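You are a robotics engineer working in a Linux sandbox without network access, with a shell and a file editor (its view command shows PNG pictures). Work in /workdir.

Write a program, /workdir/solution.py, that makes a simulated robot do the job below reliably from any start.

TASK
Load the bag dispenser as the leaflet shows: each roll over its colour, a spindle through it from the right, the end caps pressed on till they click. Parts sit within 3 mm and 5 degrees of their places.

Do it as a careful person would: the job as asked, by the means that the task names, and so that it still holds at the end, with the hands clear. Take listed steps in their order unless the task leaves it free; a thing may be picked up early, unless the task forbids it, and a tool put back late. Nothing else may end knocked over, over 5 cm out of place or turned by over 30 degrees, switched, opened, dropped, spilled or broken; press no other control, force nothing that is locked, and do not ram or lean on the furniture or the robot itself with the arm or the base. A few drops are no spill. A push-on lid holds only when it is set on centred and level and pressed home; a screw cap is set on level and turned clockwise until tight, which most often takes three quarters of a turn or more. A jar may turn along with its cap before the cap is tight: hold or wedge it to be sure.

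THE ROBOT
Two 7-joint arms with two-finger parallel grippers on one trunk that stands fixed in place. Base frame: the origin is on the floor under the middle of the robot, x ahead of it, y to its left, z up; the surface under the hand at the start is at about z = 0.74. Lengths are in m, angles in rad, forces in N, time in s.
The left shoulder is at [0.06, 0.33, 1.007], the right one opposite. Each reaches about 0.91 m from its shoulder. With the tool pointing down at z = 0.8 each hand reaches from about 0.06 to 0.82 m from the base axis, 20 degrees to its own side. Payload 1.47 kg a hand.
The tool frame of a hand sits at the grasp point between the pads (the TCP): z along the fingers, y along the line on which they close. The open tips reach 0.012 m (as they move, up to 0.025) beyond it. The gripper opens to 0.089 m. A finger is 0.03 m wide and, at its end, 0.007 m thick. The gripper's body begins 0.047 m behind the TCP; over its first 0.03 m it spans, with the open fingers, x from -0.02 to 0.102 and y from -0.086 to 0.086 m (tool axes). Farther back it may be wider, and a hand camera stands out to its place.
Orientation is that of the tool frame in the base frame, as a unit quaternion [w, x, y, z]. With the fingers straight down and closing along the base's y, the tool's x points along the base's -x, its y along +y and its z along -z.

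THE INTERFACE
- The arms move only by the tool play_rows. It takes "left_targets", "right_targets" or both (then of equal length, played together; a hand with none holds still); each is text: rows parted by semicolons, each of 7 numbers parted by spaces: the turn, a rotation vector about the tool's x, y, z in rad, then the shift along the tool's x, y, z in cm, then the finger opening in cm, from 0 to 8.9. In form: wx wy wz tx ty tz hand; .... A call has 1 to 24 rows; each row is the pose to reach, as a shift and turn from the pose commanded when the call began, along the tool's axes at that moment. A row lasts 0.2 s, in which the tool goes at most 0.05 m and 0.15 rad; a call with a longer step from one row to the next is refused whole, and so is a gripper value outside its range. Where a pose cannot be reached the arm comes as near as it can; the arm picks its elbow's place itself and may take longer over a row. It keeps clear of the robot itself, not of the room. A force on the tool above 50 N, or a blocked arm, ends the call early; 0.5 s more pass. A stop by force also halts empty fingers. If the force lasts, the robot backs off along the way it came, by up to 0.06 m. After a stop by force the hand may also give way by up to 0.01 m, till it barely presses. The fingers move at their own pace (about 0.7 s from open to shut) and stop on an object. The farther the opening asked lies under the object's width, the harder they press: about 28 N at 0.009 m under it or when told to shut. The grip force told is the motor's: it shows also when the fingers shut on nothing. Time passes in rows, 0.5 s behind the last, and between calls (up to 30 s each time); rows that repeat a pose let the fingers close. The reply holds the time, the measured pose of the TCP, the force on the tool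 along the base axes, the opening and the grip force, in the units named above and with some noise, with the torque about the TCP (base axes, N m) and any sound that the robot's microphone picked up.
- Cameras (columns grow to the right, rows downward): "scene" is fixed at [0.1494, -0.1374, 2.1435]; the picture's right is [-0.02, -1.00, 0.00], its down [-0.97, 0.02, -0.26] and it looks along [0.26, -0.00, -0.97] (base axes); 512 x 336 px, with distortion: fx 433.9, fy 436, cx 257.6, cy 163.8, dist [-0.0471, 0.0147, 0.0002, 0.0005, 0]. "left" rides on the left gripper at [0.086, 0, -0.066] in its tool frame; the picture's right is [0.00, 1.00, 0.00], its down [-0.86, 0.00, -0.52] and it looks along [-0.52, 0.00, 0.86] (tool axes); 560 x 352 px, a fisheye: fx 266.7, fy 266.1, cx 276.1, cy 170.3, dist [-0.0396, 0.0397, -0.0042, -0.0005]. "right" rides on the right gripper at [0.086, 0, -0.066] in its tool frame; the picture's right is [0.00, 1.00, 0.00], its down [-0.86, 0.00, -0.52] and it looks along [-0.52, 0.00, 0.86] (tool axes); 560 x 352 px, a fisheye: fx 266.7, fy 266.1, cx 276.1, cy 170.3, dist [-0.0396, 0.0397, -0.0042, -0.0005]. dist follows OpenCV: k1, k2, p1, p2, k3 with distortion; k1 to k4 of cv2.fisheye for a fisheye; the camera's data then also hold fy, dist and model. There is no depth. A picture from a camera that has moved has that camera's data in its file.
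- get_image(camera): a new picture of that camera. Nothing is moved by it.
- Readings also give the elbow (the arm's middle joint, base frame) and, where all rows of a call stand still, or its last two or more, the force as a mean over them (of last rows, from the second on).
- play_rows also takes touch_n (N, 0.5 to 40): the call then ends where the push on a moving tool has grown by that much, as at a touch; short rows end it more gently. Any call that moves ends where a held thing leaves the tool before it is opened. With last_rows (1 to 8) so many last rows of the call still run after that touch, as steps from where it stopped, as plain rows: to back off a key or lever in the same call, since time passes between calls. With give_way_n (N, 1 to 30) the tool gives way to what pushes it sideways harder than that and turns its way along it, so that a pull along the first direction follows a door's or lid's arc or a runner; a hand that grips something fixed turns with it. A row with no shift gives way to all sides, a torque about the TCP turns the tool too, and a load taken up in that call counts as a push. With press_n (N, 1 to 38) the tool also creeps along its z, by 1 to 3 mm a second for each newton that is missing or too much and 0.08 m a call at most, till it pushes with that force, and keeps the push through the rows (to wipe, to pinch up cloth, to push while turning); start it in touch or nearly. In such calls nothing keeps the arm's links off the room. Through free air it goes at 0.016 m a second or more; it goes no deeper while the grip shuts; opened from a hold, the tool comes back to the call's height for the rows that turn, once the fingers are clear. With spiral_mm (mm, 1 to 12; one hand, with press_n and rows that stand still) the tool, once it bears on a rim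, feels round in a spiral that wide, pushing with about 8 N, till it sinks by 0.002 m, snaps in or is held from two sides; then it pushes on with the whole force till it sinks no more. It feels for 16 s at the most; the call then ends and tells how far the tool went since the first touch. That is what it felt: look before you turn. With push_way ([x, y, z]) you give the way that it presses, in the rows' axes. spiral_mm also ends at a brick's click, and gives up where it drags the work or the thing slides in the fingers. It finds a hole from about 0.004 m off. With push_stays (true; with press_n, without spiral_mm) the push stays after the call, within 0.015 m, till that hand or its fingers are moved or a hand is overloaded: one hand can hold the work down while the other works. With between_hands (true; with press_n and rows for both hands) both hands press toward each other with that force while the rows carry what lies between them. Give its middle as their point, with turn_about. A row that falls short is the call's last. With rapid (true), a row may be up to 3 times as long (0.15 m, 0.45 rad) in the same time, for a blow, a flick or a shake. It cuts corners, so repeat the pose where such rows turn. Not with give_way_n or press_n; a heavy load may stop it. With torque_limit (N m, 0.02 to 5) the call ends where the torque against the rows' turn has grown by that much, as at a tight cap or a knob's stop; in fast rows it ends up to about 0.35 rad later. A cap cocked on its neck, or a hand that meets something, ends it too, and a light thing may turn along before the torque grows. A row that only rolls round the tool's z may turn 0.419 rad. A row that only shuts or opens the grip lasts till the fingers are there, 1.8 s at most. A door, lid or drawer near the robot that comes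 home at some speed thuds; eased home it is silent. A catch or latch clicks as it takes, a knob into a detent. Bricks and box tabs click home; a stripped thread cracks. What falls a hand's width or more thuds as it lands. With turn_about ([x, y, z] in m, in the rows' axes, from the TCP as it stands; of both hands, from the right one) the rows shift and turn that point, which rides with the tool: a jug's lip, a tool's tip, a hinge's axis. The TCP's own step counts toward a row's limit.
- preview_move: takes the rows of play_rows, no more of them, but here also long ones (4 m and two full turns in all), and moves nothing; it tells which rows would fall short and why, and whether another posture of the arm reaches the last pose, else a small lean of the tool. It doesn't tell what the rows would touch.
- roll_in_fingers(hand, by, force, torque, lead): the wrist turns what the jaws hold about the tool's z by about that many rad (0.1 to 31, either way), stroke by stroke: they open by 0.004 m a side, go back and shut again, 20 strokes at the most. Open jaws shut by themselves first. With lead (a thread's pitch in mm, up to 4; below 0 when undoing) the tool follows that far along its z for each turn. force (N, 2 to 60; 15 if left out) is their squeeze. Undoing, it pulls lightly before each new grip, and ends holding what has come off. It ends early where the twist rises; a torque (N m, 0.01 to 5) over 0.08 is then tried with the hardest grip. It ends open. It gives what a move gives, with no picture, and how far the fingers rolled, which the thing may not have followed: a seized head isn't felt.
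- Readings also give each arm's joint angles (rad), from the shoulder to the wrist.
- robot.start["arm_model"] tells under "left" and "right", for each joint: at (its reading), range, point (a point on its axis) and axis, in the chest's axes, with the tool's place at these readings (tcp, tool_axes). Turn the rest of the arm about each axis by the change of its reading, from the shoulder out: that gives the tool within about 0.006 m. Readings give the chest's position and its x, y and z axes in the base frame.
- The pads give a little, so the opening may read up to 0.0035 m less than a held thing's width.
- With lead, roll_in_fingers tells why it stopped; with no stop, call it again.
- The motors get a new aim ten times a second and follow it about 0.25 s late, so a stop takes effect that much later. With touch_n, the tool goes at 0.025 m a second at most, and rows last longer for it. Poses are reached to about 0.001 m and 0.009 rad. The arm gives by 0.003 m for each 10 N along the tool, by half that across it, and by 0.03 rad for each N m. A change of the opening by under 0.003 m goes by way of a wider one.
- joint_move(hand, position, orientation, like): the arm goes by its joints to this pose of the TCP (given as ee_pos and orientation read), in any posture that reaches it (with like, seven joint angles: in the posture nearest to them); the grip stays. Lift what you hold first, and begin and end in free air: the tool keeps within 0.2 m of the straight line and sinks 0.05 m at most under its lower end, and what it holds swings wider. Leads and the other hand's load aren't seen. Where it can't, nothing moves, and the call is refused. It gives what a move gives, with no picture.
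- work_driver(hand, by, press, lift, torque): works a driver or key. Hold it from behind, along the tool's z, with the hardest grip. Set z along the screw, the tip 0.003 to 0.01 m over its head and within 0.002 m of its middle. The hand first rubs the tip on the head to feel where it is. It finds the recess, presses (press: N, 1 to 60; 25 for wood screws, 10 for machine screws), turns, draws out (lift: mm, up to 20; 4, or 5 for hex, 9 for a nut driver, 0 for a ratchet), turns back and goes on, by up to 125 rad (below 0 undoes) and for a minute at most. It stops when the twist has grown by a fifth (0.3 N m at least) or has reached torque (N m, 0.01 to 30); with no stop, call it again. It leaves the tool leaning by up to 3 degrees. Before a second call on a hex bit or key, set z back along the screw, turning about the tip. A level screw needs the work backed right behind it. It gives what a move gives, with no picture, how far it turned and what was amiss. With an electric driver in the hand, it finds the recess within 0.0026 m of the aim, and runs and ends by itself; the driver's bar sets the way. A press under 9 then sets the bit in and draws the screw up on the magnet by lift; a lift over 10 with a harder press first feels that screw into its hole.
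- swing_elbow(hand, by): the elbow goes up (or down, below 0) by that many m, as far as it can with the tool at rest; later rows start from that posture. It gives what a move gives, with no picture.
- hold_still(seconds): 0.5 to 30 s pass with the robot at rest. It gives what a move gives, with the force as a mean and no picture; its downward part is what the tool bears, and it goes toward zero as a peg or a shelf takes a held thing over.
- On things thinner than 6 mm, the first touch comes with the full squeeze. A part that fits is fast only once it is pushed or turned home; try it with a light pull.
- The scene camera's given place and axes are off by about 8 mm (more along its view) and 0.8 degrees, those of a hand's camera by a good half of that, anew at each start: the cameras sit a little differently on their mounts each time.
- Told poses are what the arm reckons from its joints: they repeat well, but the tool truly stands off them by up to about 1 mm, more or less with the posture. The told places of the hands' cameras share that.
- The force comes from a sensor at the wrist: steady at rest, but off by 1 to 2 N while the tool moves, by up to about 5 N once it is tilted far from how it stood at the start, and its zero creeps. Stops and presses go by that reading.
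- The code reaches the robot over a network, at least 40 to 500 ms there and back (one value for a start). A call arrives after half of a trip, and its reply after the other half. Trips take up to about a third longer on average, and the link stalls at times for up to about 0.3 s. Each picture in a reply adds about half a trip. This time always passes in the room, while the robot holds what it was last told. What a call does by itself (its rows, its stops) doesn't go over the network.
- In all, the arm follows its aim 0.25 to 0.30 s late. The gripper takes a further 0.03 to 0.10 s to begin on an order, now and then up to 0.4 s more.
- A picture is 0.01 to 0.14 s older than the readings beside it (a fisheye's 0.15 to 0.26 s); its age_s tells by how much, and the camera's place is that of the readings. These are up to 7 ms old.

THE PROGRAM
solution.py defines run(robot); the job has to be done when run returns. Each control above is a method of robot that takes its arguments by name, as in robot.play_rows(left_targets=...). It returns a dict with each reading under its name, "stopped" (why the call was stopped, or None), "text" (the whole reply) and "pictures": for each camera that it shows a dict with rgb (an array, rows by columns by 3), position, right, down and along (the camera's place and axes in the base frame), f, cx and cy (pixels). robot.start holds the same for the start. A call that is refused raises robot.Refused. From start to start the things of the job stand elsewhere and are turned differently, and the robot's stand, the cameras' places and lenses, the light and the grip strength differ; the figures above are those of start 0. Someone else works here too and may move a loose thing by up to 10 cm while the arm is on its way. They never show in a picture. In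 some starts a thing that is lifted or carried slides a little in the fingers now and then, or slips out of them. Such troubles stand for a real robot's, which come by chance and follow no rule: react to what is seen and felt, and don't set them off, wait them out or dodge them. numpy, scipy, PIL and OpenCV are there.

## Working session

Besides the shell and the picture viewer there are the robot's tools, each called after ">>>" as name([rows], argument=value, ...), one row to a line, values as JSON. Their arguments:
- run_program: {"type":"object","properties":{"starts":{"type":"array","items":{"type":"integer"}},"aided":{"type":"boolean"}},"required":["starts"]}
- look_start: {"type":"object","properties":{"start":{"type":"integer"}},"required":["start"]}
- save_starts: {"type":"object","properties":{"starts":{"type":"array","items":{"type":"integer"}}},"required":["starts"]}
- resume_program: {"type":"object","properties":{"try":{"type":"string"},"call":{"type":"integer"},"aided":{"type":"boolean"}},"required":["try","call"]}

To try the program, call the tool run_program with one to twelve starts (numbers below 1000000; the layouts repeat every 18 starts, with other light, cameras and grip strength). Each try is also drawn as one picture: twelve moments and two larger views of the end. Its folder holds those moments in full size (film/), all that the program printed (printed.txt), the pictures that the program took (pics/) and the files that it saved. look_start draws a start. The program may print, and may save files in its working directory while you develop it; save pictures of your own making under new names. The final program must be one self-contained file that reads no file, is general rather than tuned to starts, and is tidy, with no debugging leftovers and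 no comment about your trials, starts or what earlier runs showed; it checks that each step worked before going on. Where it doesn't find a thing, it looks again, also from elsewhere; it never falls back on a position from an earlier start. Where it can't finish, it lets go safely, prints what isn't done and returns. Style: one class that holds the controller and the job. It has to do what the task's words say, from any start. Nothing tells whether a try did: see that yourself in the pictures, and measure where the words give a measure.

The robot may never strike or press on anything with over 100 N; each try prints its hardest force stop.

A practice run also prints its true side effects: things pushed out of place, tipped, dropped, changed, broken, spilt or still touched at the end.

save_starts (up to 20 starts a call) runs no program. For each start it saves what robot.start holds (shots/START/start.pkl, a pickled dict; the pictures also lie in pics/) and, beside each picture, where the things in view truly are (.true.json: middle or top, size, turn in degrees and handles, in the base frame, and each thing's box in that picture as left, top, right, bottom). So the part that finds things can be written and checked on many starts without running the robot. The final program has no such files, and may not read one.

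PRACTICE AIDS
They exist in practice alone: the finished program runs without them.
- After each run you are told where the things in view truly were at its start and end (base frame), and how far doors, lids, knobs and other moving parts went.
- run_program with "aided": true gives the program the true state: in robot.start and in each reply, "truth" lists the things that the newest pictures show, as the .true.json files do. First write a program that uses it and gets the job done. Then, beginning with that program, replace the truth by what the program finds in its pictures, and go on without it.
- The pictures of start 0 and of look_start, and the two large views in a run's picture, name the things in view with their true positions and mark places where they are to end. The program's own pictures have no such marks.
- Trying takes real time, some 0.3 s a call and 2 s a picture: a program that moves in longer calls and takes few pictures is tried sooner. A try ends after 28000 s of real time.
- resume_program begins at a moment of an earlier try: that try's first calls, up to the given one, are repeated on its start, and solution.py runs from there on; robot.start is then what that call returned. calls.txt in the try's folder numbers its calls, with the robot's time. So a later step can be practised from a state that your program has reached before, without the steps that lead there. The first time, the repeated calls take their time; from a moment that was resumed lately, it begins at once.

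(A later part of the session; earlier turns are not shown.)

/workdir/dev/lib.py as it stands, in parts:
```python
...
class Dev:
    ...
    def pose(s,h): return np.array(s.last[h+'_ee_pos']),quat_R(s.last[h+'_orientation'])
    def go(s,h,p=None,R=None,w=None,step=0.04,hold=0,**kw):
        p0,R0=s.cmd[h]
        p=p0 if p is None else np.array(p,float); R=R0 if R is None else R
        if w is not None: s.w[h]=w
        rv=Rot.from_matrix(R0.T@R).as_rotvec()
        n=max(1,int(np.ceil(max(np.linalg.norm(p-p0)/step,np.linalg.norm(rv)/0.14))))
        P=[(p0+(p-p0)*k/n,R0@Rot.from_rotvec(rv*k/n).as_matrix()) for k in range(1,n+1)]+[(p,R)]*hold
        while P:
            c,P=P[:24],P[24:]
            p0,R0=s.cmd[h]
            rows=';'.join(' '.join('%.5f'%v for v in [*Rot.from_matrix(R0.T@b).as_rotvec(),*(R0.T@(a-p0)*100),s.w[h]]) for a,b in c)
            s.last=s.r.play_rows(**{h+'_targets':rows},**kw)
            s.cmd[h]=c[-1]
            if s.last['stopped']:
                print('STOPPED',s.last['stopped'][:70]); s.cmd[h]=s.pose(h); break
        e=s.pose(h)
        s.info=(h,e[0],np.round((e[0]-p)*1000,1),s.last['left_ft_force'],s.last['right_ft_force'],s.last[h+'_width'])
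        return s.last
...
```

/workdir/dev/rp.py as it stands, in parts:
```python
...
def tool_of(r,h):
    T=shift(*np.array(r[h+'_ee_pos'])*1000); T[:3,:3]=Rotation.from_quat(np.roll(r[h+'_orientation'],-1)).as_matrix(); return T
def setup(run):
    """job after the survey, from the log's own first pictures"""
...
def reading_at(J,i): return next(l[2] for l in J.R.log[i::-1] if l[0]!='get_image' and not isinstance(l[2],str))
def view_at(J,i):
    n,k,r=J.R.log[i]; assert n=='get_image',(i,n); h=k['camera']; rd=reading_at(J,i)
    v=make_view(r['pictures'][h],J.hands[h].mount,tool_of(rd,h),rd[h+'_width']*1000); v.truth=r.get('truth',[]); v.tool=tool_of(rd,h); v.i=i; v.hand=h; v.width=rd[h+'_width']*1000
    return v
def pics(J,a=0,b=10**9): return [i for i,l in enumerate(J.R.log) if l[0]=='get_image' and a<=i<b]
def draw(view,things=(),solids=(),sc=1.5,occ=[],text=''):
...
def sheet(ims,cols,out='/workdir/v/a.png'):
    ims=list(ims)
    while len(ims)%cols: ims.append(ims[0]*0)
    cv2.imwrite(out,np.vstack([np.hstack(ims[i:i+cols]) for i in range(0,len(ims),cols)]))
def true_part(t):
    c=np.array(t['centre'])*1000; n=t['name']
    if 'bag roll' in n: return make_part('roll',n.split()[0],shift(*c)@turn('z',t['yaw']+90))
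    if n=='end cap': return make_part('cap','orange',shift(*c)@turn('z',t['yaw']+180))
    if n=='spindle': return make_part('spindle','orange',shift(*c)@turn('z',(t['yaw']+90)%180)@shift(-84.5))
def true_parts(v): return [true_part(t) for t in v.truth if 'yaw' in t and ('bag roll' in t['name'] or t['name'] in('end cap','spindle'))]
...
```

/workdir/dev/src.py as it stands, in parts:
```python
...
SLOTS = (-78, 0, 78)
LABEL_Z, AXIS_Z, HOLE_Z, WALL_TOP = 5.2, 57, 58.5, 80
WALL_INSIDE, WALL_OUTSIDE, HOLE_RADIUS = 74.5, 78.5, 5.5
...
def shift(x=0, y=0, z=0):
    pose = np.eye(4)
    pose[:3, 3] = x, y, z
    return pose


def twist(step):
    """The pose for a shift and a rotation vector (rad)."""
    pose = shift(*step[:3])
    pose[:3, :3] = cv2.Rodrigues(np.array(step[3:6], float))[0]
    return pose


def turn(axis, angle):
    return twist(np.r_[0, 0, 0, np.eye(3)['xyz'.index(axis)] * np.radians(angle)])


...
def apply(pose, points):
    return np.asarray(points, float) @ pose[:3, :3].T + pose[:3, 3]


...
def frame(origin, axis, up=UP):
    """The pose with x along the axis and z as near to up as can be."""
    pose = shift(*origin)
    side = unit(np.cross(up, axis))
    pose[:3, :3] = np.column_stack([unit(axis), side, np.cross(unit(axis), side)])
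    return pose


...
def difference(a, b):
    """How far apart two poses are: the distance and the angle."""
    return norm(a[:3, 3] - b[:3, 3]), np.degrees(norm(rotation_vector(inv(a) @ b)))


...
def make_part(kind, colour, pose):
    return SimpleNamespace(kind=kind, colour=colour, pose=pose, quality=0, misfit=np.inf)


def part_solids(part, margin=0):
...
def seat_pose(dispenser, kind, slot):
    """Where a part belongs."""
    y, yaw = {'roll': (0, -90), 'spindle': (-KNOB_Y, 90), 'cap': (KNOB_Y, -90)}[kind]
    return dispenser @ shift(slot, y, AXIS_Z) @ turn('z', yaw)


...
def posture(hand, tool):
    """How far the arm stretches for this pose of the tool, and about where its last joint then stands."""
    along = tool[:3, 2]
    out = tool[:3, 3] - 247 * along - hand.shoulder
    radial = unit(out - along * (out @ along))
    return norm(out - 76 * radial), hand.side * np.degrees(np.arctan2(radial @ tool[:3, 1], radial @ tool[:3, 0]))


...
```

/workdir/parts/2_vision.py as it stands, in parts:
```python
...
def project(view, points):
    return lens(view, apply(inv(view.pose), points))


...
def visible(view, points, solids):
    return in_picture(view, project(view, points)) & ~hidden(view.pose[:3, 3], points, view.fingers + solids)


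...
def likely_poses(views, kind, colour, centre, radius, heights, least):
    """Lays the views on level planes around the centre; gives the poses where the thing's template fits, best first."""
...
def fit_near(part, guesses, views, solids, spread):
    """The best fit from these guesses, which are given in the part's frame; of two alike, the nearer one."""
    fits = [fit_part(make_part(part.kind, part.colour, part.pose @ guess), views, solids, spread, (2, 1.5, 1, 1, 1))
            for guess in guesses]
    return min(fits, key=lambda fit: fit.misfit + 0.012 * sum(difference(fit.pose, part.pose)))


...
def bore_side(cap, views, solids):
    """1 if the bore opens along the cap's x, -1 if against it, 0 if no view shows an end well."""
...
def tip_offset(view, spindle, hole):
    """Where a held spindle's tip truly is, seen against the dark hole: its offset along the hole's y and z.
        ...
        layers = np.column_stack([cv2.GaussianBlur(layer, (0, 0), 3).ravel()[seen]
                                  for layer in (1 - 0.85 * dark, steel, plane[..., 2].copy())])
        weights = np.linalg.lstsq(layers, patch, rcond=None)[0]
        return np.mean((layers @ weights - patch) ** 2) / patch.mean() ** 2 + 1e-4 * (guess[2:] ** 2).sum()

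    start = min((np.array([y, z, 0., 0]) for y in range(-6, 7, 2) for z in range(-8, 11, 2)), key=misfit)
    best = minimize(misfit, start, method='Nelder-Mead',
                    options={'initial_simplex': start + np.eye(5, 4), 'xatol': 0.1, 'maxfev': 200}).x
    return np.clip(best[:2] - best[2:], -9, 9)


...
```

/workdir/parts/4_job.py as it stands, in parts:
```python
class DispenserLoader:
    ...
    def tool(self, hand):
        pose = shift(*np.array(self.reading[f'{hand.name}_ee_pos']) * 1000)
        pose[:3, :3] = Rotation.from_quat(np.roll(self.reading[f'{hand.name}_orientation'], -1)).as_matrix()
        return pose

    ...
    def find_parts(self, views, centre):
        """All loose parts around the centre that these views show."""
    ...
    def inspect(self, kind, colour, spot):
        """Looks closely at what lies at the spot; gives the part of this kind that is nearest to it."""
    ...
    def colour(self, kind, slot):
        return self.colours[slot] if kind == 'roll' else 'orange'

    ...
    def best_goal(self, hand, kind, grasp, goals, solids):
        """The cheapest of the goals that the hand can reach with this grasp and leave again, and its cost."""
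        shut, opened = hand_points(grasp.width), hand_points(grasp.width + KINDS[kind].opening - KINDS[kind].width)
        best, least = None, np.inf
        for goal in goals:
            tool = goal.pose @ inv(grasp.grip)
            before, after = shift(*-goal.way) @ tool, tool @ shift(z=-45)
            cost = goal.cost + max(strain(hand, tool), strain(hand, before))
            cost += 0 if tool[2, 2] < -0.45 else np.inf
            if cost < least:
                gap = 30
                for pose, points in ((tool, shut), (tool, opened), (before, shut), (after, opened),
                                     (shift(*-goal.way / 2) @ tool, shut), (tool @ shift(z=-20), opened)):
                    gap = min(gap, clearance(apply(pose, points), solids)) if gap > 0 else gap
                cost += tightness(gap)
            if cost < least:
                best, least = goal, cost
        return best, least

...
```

View /workdir/v/a.png

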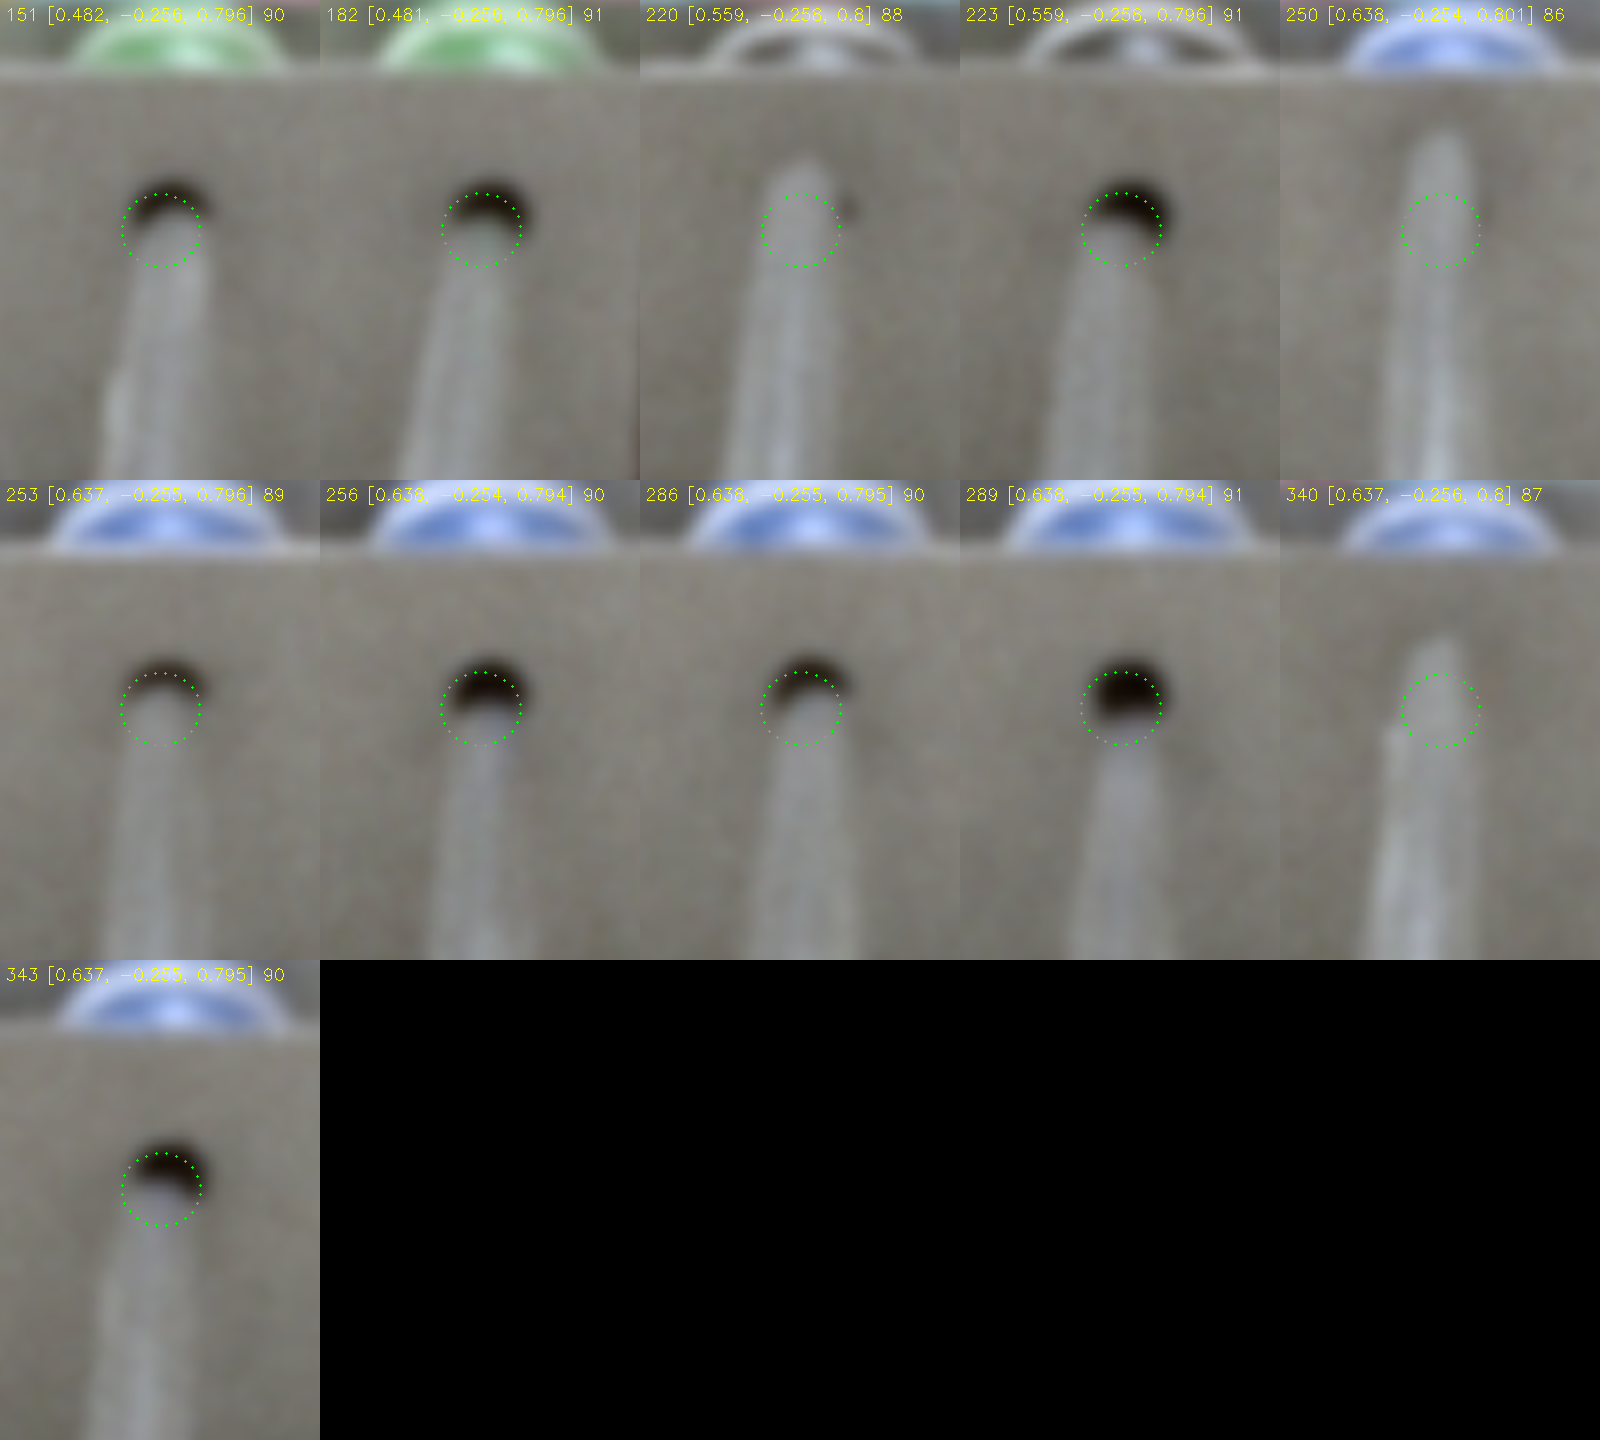

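```bash
cd /workdir/dev; cat > t10.py <<'E'
from rp import *
J=setup('008'); L=J.R.log
def rect(v,y,slot,s=8,r=14):
    X,Z=np.meshgrid(np.arange(-r,r,1/s),np.arange(r+10,-r,-1/s))
    P=apply(J.hands[v.hand].dispenser,np.stack([X+slot,X*0+y,Z+HOLE_Z],-1)); p=project(v,P).astype(np.float32)
    im=cv2.remap(np.clip(v.rgb[...,::-1]*170,0,255).astype(np.uint8),p[...,0],p[...,1],cv2.INTER_CUBIC)
    cv2.circle(im,(r*s,(r+10)*s),int(5.5*s),(0,255,0),1); cv2.line(im,(0,int((r+10-21.5)*s)),(60,int((r+10-21.5)*s)),(0,255,0),1)
    e=apply(inv(J.hands[v.hand].dispenser),v.pose[:3,3])-(slot,y,HOLE_Z)
    cv2.putText(im,f'{v.i} {e.round().astype(int)}',(2,im.shape[0]-5),0,.5,(0,255,255),1)
    return im
ims=[]
for i in pics(J,0,245):
    v=view_at(J,i); D=J.hands[v.hand].dispenser; e=apply(inv(D),v.pose[:3,3])
    for slot in SLOTS:
        for side in(-1,1):
            y=side*(WALL_OUTSIDE if e[1]*side>78 else WALL_INSIDE); d=e-(slot,y,HOLE_Z)
            P=apply(D,[(slot,y+np.sign(d[1])*.5,HOLE_Z)])
            occ=J.fixtures+[s for q in true_parts(v) for s in part_solids(q)]
            if abs(d[1])/norm(d)>.55 and norm(d)<330 and visible(v,P,occ)[0]: ims.append(rect(v,y,slot))
print(len(ims)); sheet(ims[:28],7)
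# heights
for i,kind,slot in((201,'spindle',-78),(232,'spindle',0),(366,'spindle',78)):
    v=view_at(J,i); h=J.hands[v.hand]
    p=fit_near(make_part(kind,'orange',seat_pose(h.dispenser,kind,slot)),[shift(x)@turn('x',s) for x in(-2,0) for s in(-15,0,15)],[v],J.fixtures,(3,3,3,8,.2,.3)); print(i,p.pose[:3,3],p.misfit,v.pose[:3,3])
E
python t10.py
```

```text
16
201 [ 480.49 -163.83  796.5 ] 0.1600010188078145 [ 554.35 -138.01  964.02]
232 [ 558.32 -164.45  795.04] 0.16102026414263465 [ 632.45 -138.41  964.12]
366 [ 636.27 -163.94  797.05] 0.21986590226018995 [ 701.97 -121.63  963.65]
```

View /workdir/v/a.png

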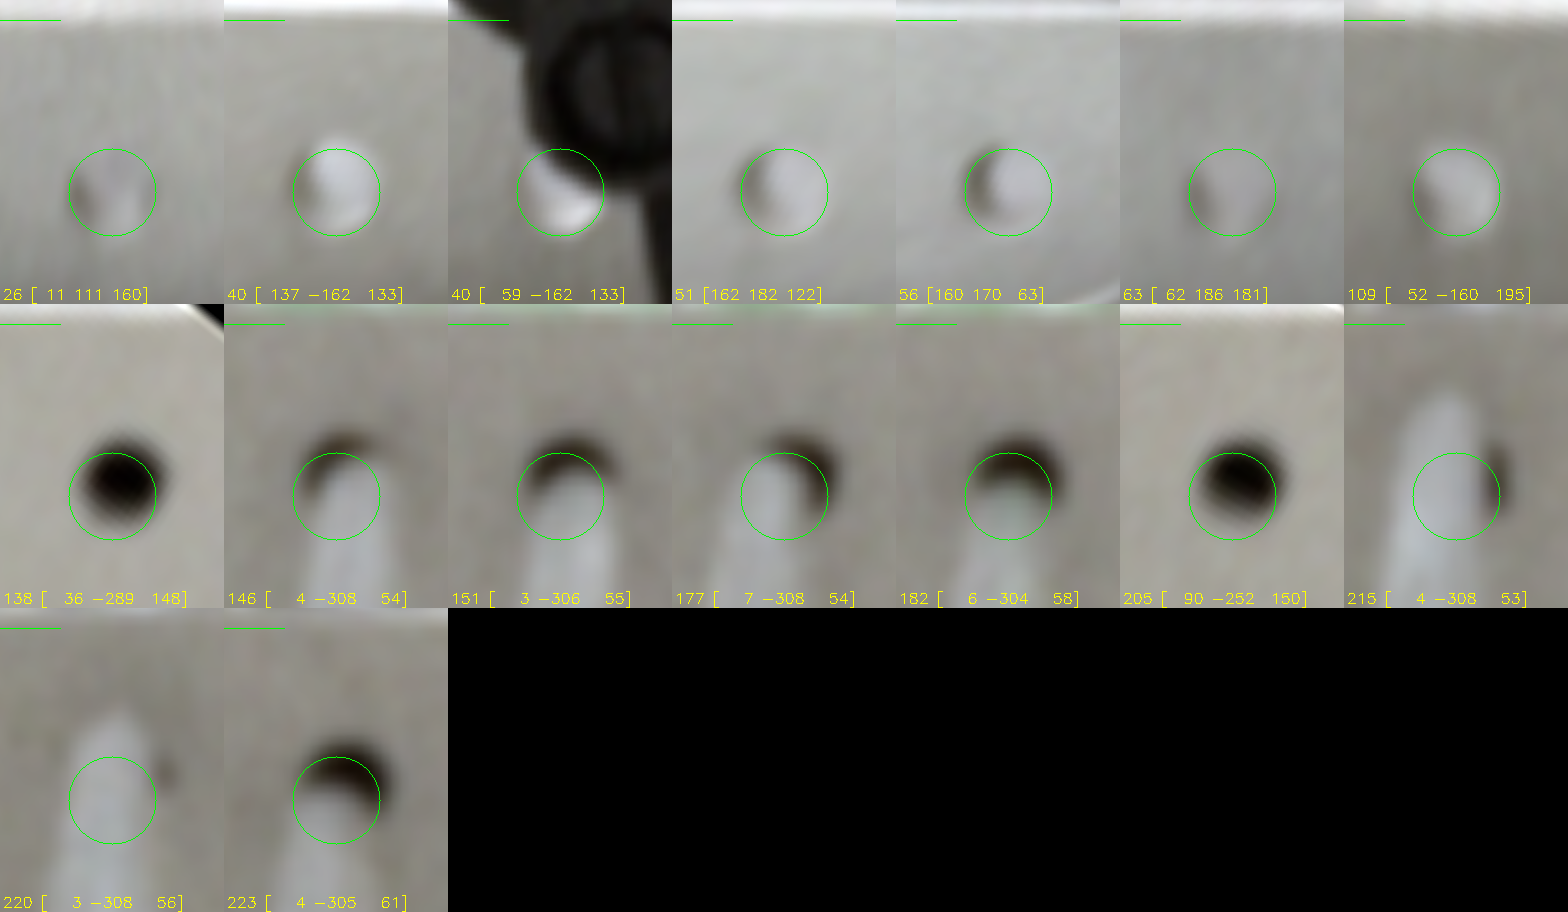

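```bash
cd /workdir; sed -n 130,175p runs/008_start19/printed.txt | cut -c1-200; cd dev; cat > t11.py <<'E'
from rp import *
J=setup('008'); L=J.R.log
def row(i):
    n,k,r=L[i]
    if n!='play_rows': print(i,n,k); return
    h='left' if 'left_targets' in k else 'right'; T=tool_of(r,h); T0=tool_of(reading_at(J,i-1),h)
    R=[np.array(x.split(),float) for x in k[h+'_targets'].split(';')]; G=T0@twist(np.r_[R[-1][3:6]*10,R[-1][:3]])
    print(i,h,len(R),T[:3,3],'goal',G[:3,3],np.round(difference(T,G),1),'z',T[:3,2],'J',np.degrees(r[h+'_joint angles']).round(),'post',np.round(posture(J.hands[h],G)),r['stopped'] or '')
for i in list(range(74,79))+list(range(528,536))+list(range(678,683)): row(i)
print(L[77][2]['text'][-400:])
print([ (j['range']) for j in L[0][2]['arm_model']['left']['joints']] if 'joints' in L[0][2]['arm_model']['left'] else L[0][2]['arm_model']['left'])
E
python t11.py
```

```text
  [385-388] back_spindle [-78]  (0.0s)
  [388-389] measure_held ['left'] grip [10.   0.8 19.1] axis [179.    0.    0.4] | err [-0.6  0.6 -0.8] yaw 134.2 tilt 89 (0.2s)
  [391-392] advance ['left', 5] 0.23 (0.0s)
  [399-399] seat_error ['left', 'cap', -78] [-0.3  0.2 -0. ] (0.2s)
  [367-399] load ['cap', -78] True (6.4s)
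  [401-407] inspect ['cap', 'orange']  (2.9s)
  [407-413] inspect ['cap', 'orange']  (3.8s)
  [413-419] inspect ['cap', 'orange'] [391.4   7.  753.8] axis [-31.1 -95.    0.7] q 1.00 | err [-0.6 -1.   0.8] yaw 1.9 tilt 90 (3.4s)
  [419-419] best_grasp ['left', 'cap'] cost 4.4 grip [-10.   0.  21.] axis [-100.    0.    0.] z [ 23.4  -8.4 -96.9] y [ 92.1 -29.9  24.9] (1.5s)
  [419-425] take ['left', 'cap']  (0.1s)
  [426-429] back_spindle [0]  (0.0s)
  [429-430] measure_held ['left'] grip [-10.8  -0.2  21. ] axis [-179.    -0.     0.1] | err [-0.4 -1.5  0. ] yaw 90.1 tilt 90 (0.2s)
  [432-433] advance ['left', 5] -1.35 (0.0s)
  [440-440] seat_error ['left', 'cap', 0] [ 2.3  1.8 -0.3] (0.2s)
  [399-440] load ['cap', 0] True (12.7s)
  [442-449] inspect ['cap', 'orange']  (3.8s)
  [449-455] inspect ['cap', 'orange']  (3.0s)
  [457-463] inspect ['cap', 'orange']  (2.8s)
  [463-469] inspect ['cap', 'orange']  (3.7s)
  [471-477] inspect ['cap', 'orange']  (2.7s)
  [477-483] inspect ['cap', 'orange']  (2.6s)
  [485-491] inspect ['cap', 'orange']  (2.6s)
  [491-498] inspect ['cap', 'orange']  (1.9s)
  [498-504] inspect ['cap', 'orange']  (1.8s)
  [508-514] inspect ['cap', 'orange']  (2.6s)
  [514-520] inspect ['cap', 'orange']  (2.7s)
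Trying again: the left hand did not get there: stopped in row 10 (right hand): the force on the tool passed its limit at 55 N (the readings are from after the stop) (hand on the other arm); the comman
Trying again: the left hand did not get there: out of reach.
  [538-544] inspect ['cap', 'orange']  (2.7s)
  [544-550] inspect ['cap', 'orange']  (2.6s)
  [552-558] inspect ['cap', 'orange']  (2.8s)
  [558-564] inspect ['cap', 'orange']  (2.6s)
  [566-572] inspect ['cap', 'orange']  (2.7s)
  [572-578] inspect ['cap', 'orange']  (2.8s)
  [578-584] inspect ['cap', 'orange']  (2.6s)
  [586-592] inspect ['cap', 'orange']  (2.7s)
  [592-599] inspect ['cap', 'orange']  (1.9s)
  [599-606] inspect ['cap', 'orange']  (1.8s)
  [610-616] inspect ['cap', 'orange']  (2.7s)
  [616-622] inspect ['cap', 'orange']  (2.7s)
  [638-646] inspect ['cap', 'orange']  (1.3s)
  [646-652] inspect ['cap', 'orange']  (1.4s)
  [652-659] inspect ['cap', 'orange']  (1.7s)
  [661-668] inspect ['cap', 'orange']  (1.4s)
  [668-674] inspect ['cap', 'orange']  (1.4s)
  [674-680] inspect ['cap', 'orange']  (1.4s)
74 left 2 [410.9 216.6 812.5] goal [410.35 217.12 812.61] [0.8 0.1] z [-0.    0.01 -1.  ] J [105. -51. -87. 144. -62.  61. -14.] post [298. -59.] 
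75 left 5 [410.  217.6 777.7] goal [410.28 217.43 777.61] [0.3 0.1] z [-0.    0.01 -1.  ] J [110. -51. -95. 144. -68.  58. -12.] post [294. -59.] 
76 left 2 [410.2 217.6 778. ] goal [410.  217.6 777.7] [0.4 0.4] z [-0.01  0.01 -1.  ] J [110. -51. -95. 144. -67.  58. -12.] post [293. -59.] 
77 left 14 [553.1 -67.4 879. ] goal [558.98 -75.8  859.62] [21.9  0.6] z [ 0.    0.01 -1.  ] J [175. -71. -95.  76. -70.  90. -19.] post [576. -51.] 
78 left 18 [330.7 451.6 999.3] goal [ 330.  450. 1000.] [1.9 0.4] z [-0. -0. -1.] J [ 64. -80. -49. 137. -51. 109.  31.] post [325. -24.] 
528 left 20 [ 427.7 -284.2  968.3] goal [ 428.65 -283.91  969.03] [1.2 0.2] z [ 0.3  -0.4  -0.87] J [ 56.  29.   5.  89. -10.  33. -84.] post [545. -90.] 
529 get_image {'camera': 'left'}
530 left 7 [ 551.7 -278.6  956.9] goal [ 551.76 -279.53  956.32] [1.1 0.3] z [ 0.34 -0.37 -0.87] J [  46.   46.    8.   64.  -12.   41. -107.] post [ 607. -113.] 
531 get_image {'camera': 'left'}
532 left 10 [ 288.5 -295.3  991.4] goal [ 289.15 -294.22  992.1 ] [1.4 0.2] z [ 0.11 -0.24 -0.97] J [  58.   28.   16.   82.  -11.   57. -104.] post [ 566. -110.] 
533 get_image {'camera': 'left'}
534 left 11 [ 378.4 -419.1  918.7] goal [ 399.49 -434.98  890.45] [38.7  4.8] z [ 0.39 -0.58 -0.71] J [  62.   50.    8.   70.  -37.   19. -113.] post [ 618. -133.] stopped in row 10 (right hand): the force on the tool passed its limit at 55 N (the readings are from after the stop) (hand on the other arm); the commanded pose is now the measured one
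535 left 16 [ 568.3   43.3 1019. ] goal [ 575.91   38.9  1009.15] [13.2  1.6] z [ 0.    0.02 -1.  ] J [  28.   22.    2.   80.   -2.   79. -118.] post [ 573. -121.] 
678 right 16 [ 561.6 -863.   866.1] goal [ 560.89 -862.95  866.41] [0.8 0.1] z [ 0.4  -0.04 -0.92] J [-36.  50. -23.  70.  44.  53.  75.] post [589.  95.] 
679 get_image {'camera': 'right'}
680 right 16 [ 330.6 -449.8  999.3] goal [ 330. -450. 1000.] [0.9 0.3] z [ 0.  0. -1.] J [ -8. -37. -13. 143.  -8.  73.  89.] post [325.  81.] 
681 left 24 [ 243.9 -260.9  927.5] goal [ 219.41 -456.39  910.28] [197.8  23.5] z [ 0.45 -0.26 -0.85] J [ 67.  19.  12. 107. -44.  41. -61.] post [ 603. -103.] 
682 left 15 [ 601.2   14.2 1011.6] goal [ 601.67   13.14 1009.15] [2.7 0.4] z [ 0.01  0.   -1.  ] J [ 29.  32.   2.  66.  -1.  82. -89.] post [605. -90.] 

right_ft_force: [-0.2, 0.3, -0.1]
right_wrist_torque: [-0.05, -0.03, -0.01]
right_width: 0.0889
right_gripper_force: 0.0
right_joint angles: [0.466, -0.85, -0.66, 2.478, -0.485, 1.414, 2.429]
right_elbow: [-0.0981, -0.4451, 1.232]
left joints allow a turn about the tool's z of: [2.618, -3.316]
chest position: [0.0001, -0.0001, 1.007]
chest axes: [[1.0, 0.0, 0.0], [0.0, 1.0, 0.0], [0.0, 0.0, 1.0]]
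{'at': [0.89832, -0.46234, -0.68138, 2.15862, -0.2913, 1.36066, -2.80876], 'range': [[-3.05433, 3.05433], [-2.02458, 2.05949], [-3.05433, 3.05433], [-0.05236, 3.15905], [-3.05433, 3.05433], [-1.65806, 3.10669], [-3.05433, 3.05433]], 'point': [[0.06, 0.33, 0.0], [0.06, 0.33, 0.0], [-0.0214, 0.4322, 0.2622], [0.0272, 0.4243, 0.2804], [0.3657, 0.3309, 0.2818], [0.3657, 0.3309, 0.2818], [0.4376, 0.306, 0.1848]], 'axis': [[0.0, 0.0, -1.0], [0.7822, 0.623, 0.0], [0.2778, -0.3489, -0.895], [0.2563, 0.9249, -0.2809], [-0.9245, 0.3194, 0.2081], [0.3266, 0.9452, -0.0001], [-0.0004, 0.0003, 1.0]], 'slides': [False, False, False, False, False, False, False], 'tcp': [0.4376, 0.306, 0.035], 'tool_axes': [[-1.0, -0.0002, -0.0004], [-0.0002, 1.0, -0.0003], [0.0004, -0.0003, -1.0]]}
```

```bash
cd /workdir/dev; cat > t12.py <<'E'
from rp import *
J=setup('008'); L=J.R.log
for k,s in (('roll',SLOTS),('spindle',SLOTS),('cap',SLOTS[:2])):
    for x in s: J.seated[k,x]=make_part(k,J.colour(k,x),seat_pose(J.dispenser,k,x))
ims=[]; I=pics(J,441,456); print(I)
V=[view_at(J,i) for i in I]
for v in V: ims.append(draw(v,[p for p in true_parts(v) if p.kind=='cap' and p.pose[2,3]<780],sc=1,occ=J.fixtures))
spot=np.array([601,40,757.])
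for a,b in zip(V[1:],V[2:]):
    print(a.i,b.i,[(p[:3,3]) for p in likely_poses([a,b],'octagon','orange',spot,130,range(13,100,8),.4)])
    for p in J.find_parts([a,b],spot): print('   ',p.kind,p.colour,p.pose[:3,3],p.pose[:3,0],round(p.quality,2),bore_side(p,V,J.fixtures) if p.kind=='cap' else '')
sheet(ims,3)
for h in('left','right'):
    A=np.degrees([l[2][h+'_joint angles'] for l in L if l[0]=='play_rows' and h+'_targets' in l[1]]); print(h,np.percentile(A,[0,5,25,50,75,95,100],axis=0).round())
E
python t12.py
```

```text
[441, 443, 445, 448, 450, 452, 454]
443 445 [array([601.,  38., 753.]), array([561.,  12., 801.]), array([481.,  12., 801.]), array([501.,  20., 817.]), array([543.,   0., 777.]), array([515.,  56., 833.]), array([573.,  56., 833.]), array([601.,  72., 793.]), array([569.,  32., 817.]), array([587.,  20., 833.])]
    spindle orange [599.63  37.79 752.8 ] [-0.16 -0.95  0.26] 0.65 
445 448 [array([601.,  40., 761.]), array([481.,  16., 801.]), array([559.,  16., 801.]), array([601.,  64., 785.]), array([569.,  44., 825.]), array([515.,  54., 833.]), array([501.,  38., 817.]), array([603.,  88., 817.])]
    spindle orange [600.26  37.34 751.89] [-0.09 -0.95  0.3 ] 0.8 
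448 450 [array([559.,  34., 753.]), array([603.,  42., 753.]), array([473.,  22., 785.]), array([591.,  24., 793.])]
450 452 []
452 454 []
left [[  12.  -80.  -95.   52. -105.    2. -136.]
 [  28.  -52.  -76.   61.  -60.   20. -109.]
 [  42.   17.  -40.   82.   -2.   49.  -81.]
 [  54.   30.  -28.   92.   12.   61.  -35.]
 [  61.   38.  -13.  116.   24.   68.   71.]
 [ 105.   52.    7.  144.   46.   82.  104.]
 [ 175.   63.   18.  153.   93.  109.  144.]]
right [[ -44.  -49.  -96.   63.  -42.   14. -131.]
 [ -29.  -21.  -51.   77.  -16.   39.  -78.]
 [  17.   12.  -46.   97.   19.   49.   48.]
 [  30.   30.  -36.  100.   38.   54.   59.]
 [  38.   36.  -27.  133.   42.   62.   73.]
 [  54.   43.  -10.  143.   52.   76.   91.]
 [  61.   51.    7.  156.   58.   87.  148.]]
```

View /workdir/v/a.png

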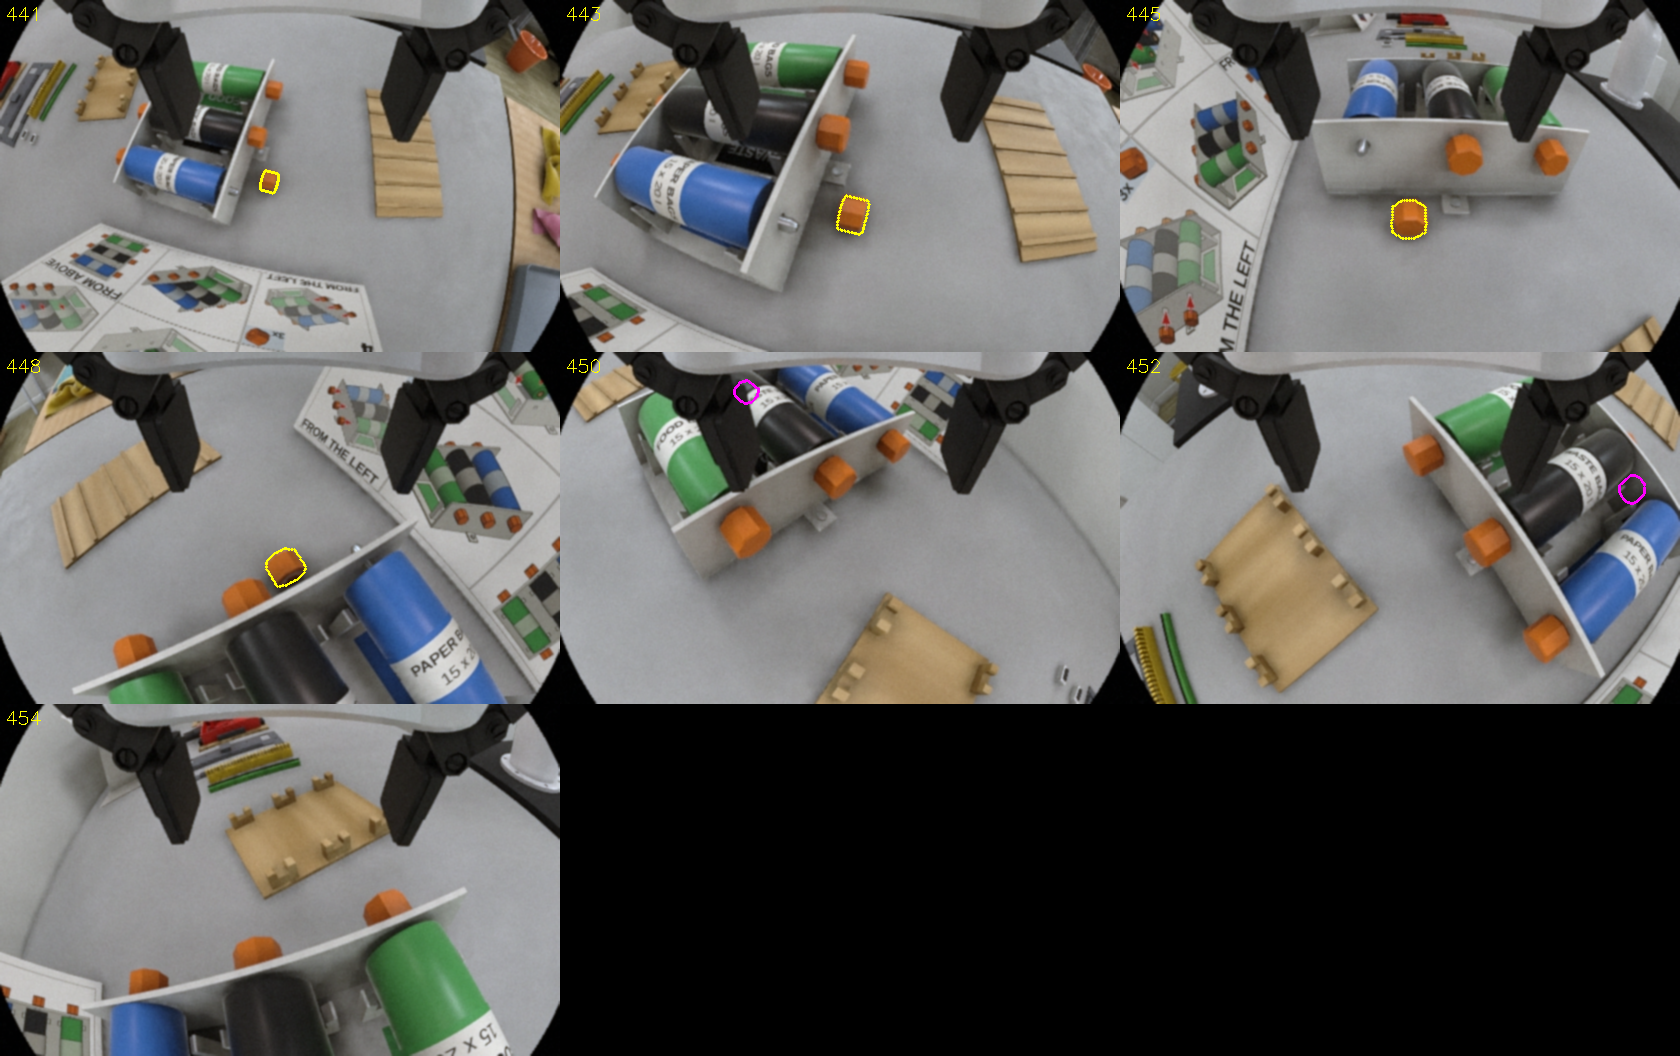

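```bash
cd /workdir/dev; cat > t13.py <<'E'
from rp import *
import inspect
J=setup('008'); L=J.R.log; D=J.hands['right'].dispenser
for i in list(range(42,48))+list(range(56,63))+list(range(103,109))+list(range(125,131)):
    n,k,r=L[i]
    if n=='play_rows': T=tool_of(r,'left'); print(i,T[:3,3],T[:3,2]*100,r['left_ft_force'],r['left_width'],[t['centre'] for t in r['truth'] if 'bag roll' in t['name'] and abs(t['centre'][0]*1000-T[0,3])<15 and t['centre'][2]>.79])
code=inspect.getsource(src.tip_offset).replace('return np.clip(best[:2] - best[2:], -9, 9)','return best')
for w in('1e-4','2e-5'):
  exec(code.replace('1e-4',w),src.__dict__)
  for i,g,ax in ((151,(-8.4,-.3,21.8),(-168.2,0,61.2)),(182,(-8.4,-.3,21.8),(-169.1,-3.7,58.4)),(223,(-10.4,0,22),(-171.3,0,52)),(253,(-9.9,0,22.6),(-171,1,53)),(256,(-9.9,0,22.6),(-172.3,2,48.5)),(286,(-9.9,0,22.6),(-172.3,-.8,48.5)),(289,(-9.9,0,22.6),(-173,0,45)),(343,(-9.8,0,21.9),(-171.3,0,52))):
    v=view_at(J,i); slot=min(SLOTS,key=lambda s:abs(559+s-v.tool[0,3]))
    hole=frame(apply(D,(slot,-WALL_OUTSIDE,HOLE_Z)),D[:3,1]); sp=v.tool@frame(g,np.array(ax),(0,0,-1))
    b=src.tip_offset(v,sp,hole); tip=apply(inv(hole)@sp,(179,0,0))
    t=[t for t in v.truth if t['name']=='spindle' and t['centre'][2]>.78 and t['centre'][1]<-.2][0]
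    print(w,i,'hole',b[2:],'tip rel hole',tip[1:]+b[:2]-b[2:],t['centre'],t['tilt'])
E
python t13.py
```

```text
42 [637.2 -75.2 859.1] [ 17.33  -0.1  -98.49] [-0.2, 0.1, -1.1] 0.0469 [[0.639, -0.075, 0.85]]
43 [636.9 -75.2 806.2] [ 17.6    0.41 -98.44] [-0.7, 0.2, 1.1] 0.0469 [[0.639, -0.075, 0.797]]
44 [637.  -75.2 806.2] [ 17.6    0.41 -98.44] [0.1, -0.1, 0.1] 0.0493 [[0.64, -0.075, 0.797]]
45 [637.  -75.2 806.2] [ 17.6    0.41 -98.44] [-0.3, 0.0, 0.5] 0.0644 [[0.641, -0.075, 0.797]]
46 [626.8 -75.4 865.4] [ 17.6    0.41 -98.44] [-0.3, 0.3, 0.6] 0.0644 [[0.641, -0.075, 0.797]]
47 [636.7 -46.4 917.5] [  0.1  -25.94 -96.58] [-0.1, 0.3, 0.4] 0.0889 [[0.641, -0.075, 0.797]]
57 [637.7 -76.5 804.9] [  0.04 -17.19 -98.51] [-0.4, 0.4, 3.3] 0.0469 [[0.638, -0.075, 0.797]]
58 [637.7 -76.4 804.9] [ -0.1  -17.33 -98.49] [0.8, -0.3, 1.1] 0.0469 [[0.637, -0.075, 0.797]]
59 [637.6 -76.4 804.8] [ -0.1  -17.33 -98.49] [-0.2, -0.1, 0.5] 0.0493 [[0.638, -0.075, 0.797]]
60 [637.7 -76.4 804.9] [ -0.1  -17.33 -98.49] [0.1, 0.1, 0.3] 0.0644 [[0.638, -0.075, 0.797]]
61 [637.8 -65.6 864.1] [ -0.1  -17.33 -98.49] [-0.3, -0.3, 0.1] 0.0644 [[0.638, -0.075, 0.797]]
62 [611.1 -54.9 916.1] [ 21.41 -14.57 -96.59] [-0.1, 0.2, 0.0] 0.0889 []
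103 [560.6 -75.7 858.2] [   0.71    0.43 -100.  ] [-0.2, 0.2, -1.0] 0.0469 [[0.561, -0.074, 0.85]]
104 [560.1 -75.5 805.7] [  -0.42    0.14 -100.  ] [-0.3, -0.2, -1.0] 0.0469 [[0.56, -0.074, 0.797]]
105 [560.5 -76.  806.2] [  -0.57   -0.   -100.  ] [-0.1, 0.3, 0.2] 0.0493 [[0.56, -0.075, 0.797]]
106 [560.4 -75.9 806. ] [  -0.57   -0.   -100.  ] [-0.3, 0.2, -0.1] 0.0644 [[0.56, -0.075, 0.797]]
107 [560.3 -75.9 865.9] [  -0.57   -0.   -100.  ] [0.1, -0.1, 0.1] 0.0644 [[0.56, -0.075, 0.797]]
108 [558.9 -78.  920.9] [   0.12   -0.16 -100.  ] [-0.1, 0.1, 0.1] 0.0889 [[0.56, -0.075, 0.797]]
125 [482.4 -75.  858.5] [  -0.14   -0.42 -100.  ] [0.0, 0.2, -1.3] 0.0469 [[0.482, -0.075, 0.85]]
126 [482.1 -74.7 805.5] [   0.43   -0.71 -100.  ] [-0.2, 0.1, -1.4] 0.0469 [[0.482, -0.075, 0.797]]
127 [482.2 -74.9 806. ] [  0.71  -0.71 -99.99] [0.1, 0.3, 0.0] 0.0493 [[0.483, -0.075, 0.797]]
128 [482.2 -74.9 805.8] [  0.71  -0.71 -99.99] [0.2, 0.1, 0.0] 0.0644 [[0.483, -0.075, 0.797]]
129 [482.  -73.9 865.6] [  0.71  -0.71 -99.99] [0.1, -0.1, 0.3] 0.0644 [[0.483, -0.075, 0.797]]
130 [479.9 -79.  921.5] [   0.    0. -100.] [0.1, 0.3, 0.1] 0.0889 [[0.483, -0.075, 0.797]]
1e-4 151 hole [-1.43  1.79] tip rel hole [-0.86  0.15] [0.482, -0.256, 0.796] 90
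1e-4 182 hole [-1.1  1.7] tip rel hole [ 0.86 -0.96] [0.481, -0.256, 0.796] 91
1e-4 223 hole [-1.18  1.82] tip rel hole [ 2.15 -1.03] [0.559, -0.258, 0.796] 91
1e-4 253 hole [-0.58  1.67] tip rel hole [0.32 1.3 ] [0.637, -0.255, 0.796] 89
1e-4 256 hole [-1.11  1.74] tip rel hole [ 0.25 -2.  ] [0.638, -0.254, 0.794] 90
1e-4 286 hole [-1.36  1.94] tip rel hole [-0.84  0.35] [0.638, -0.255, 0.795] 90
1e-4 289 hole [-1.22  1.91] tip rel hole [-0.46 -3.64] [0.638, -0.255, 0.794] 91
1e-4 343 hole [-1.1   1.69] tip rel hole [ 1.54 -1.47] [0.637, -0.255, 0.795] 90
2e-5 151 hole [-1.54  1.91] tip rel hole [-0.82 -0.03] [0.482, -0.256, 0.796] 90
2e-5 182 hole [-1.11  1.69] tip rel hole [ 0.83 -0.92] [0.481, -0.256, 0.796] 91
2e-5 223 hole [-1.28  1.86] tip rel hole [ 2.08 -1.22] [0.559, -0.258, 0.796] 91
2e-5 253 hole [-0.7   1.69] tip rel hole [0.37 1.21] [0.637, -0.255, 0.796] 89
2e-5 256 hole [-1.09  1.83] tip rel hole [ 0.27 -2.1 ] [0.638, -0.254, 0.794] 90
2e-5 286 hole [-1.37  2.05] tip rel hole [-0.77  0.21] [0.638, -0.255, 0.795] 90
2e-5 289 hole [-1.22  1.94] tip rel hole [-0.51 -3.65] [0.638, -0.255, 0.794] 91
2e-5 343 hole [-1.16  1.78] tip rel hole [ 1.63 -1.58] [0.637, -0.255, 0.795] 90
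```

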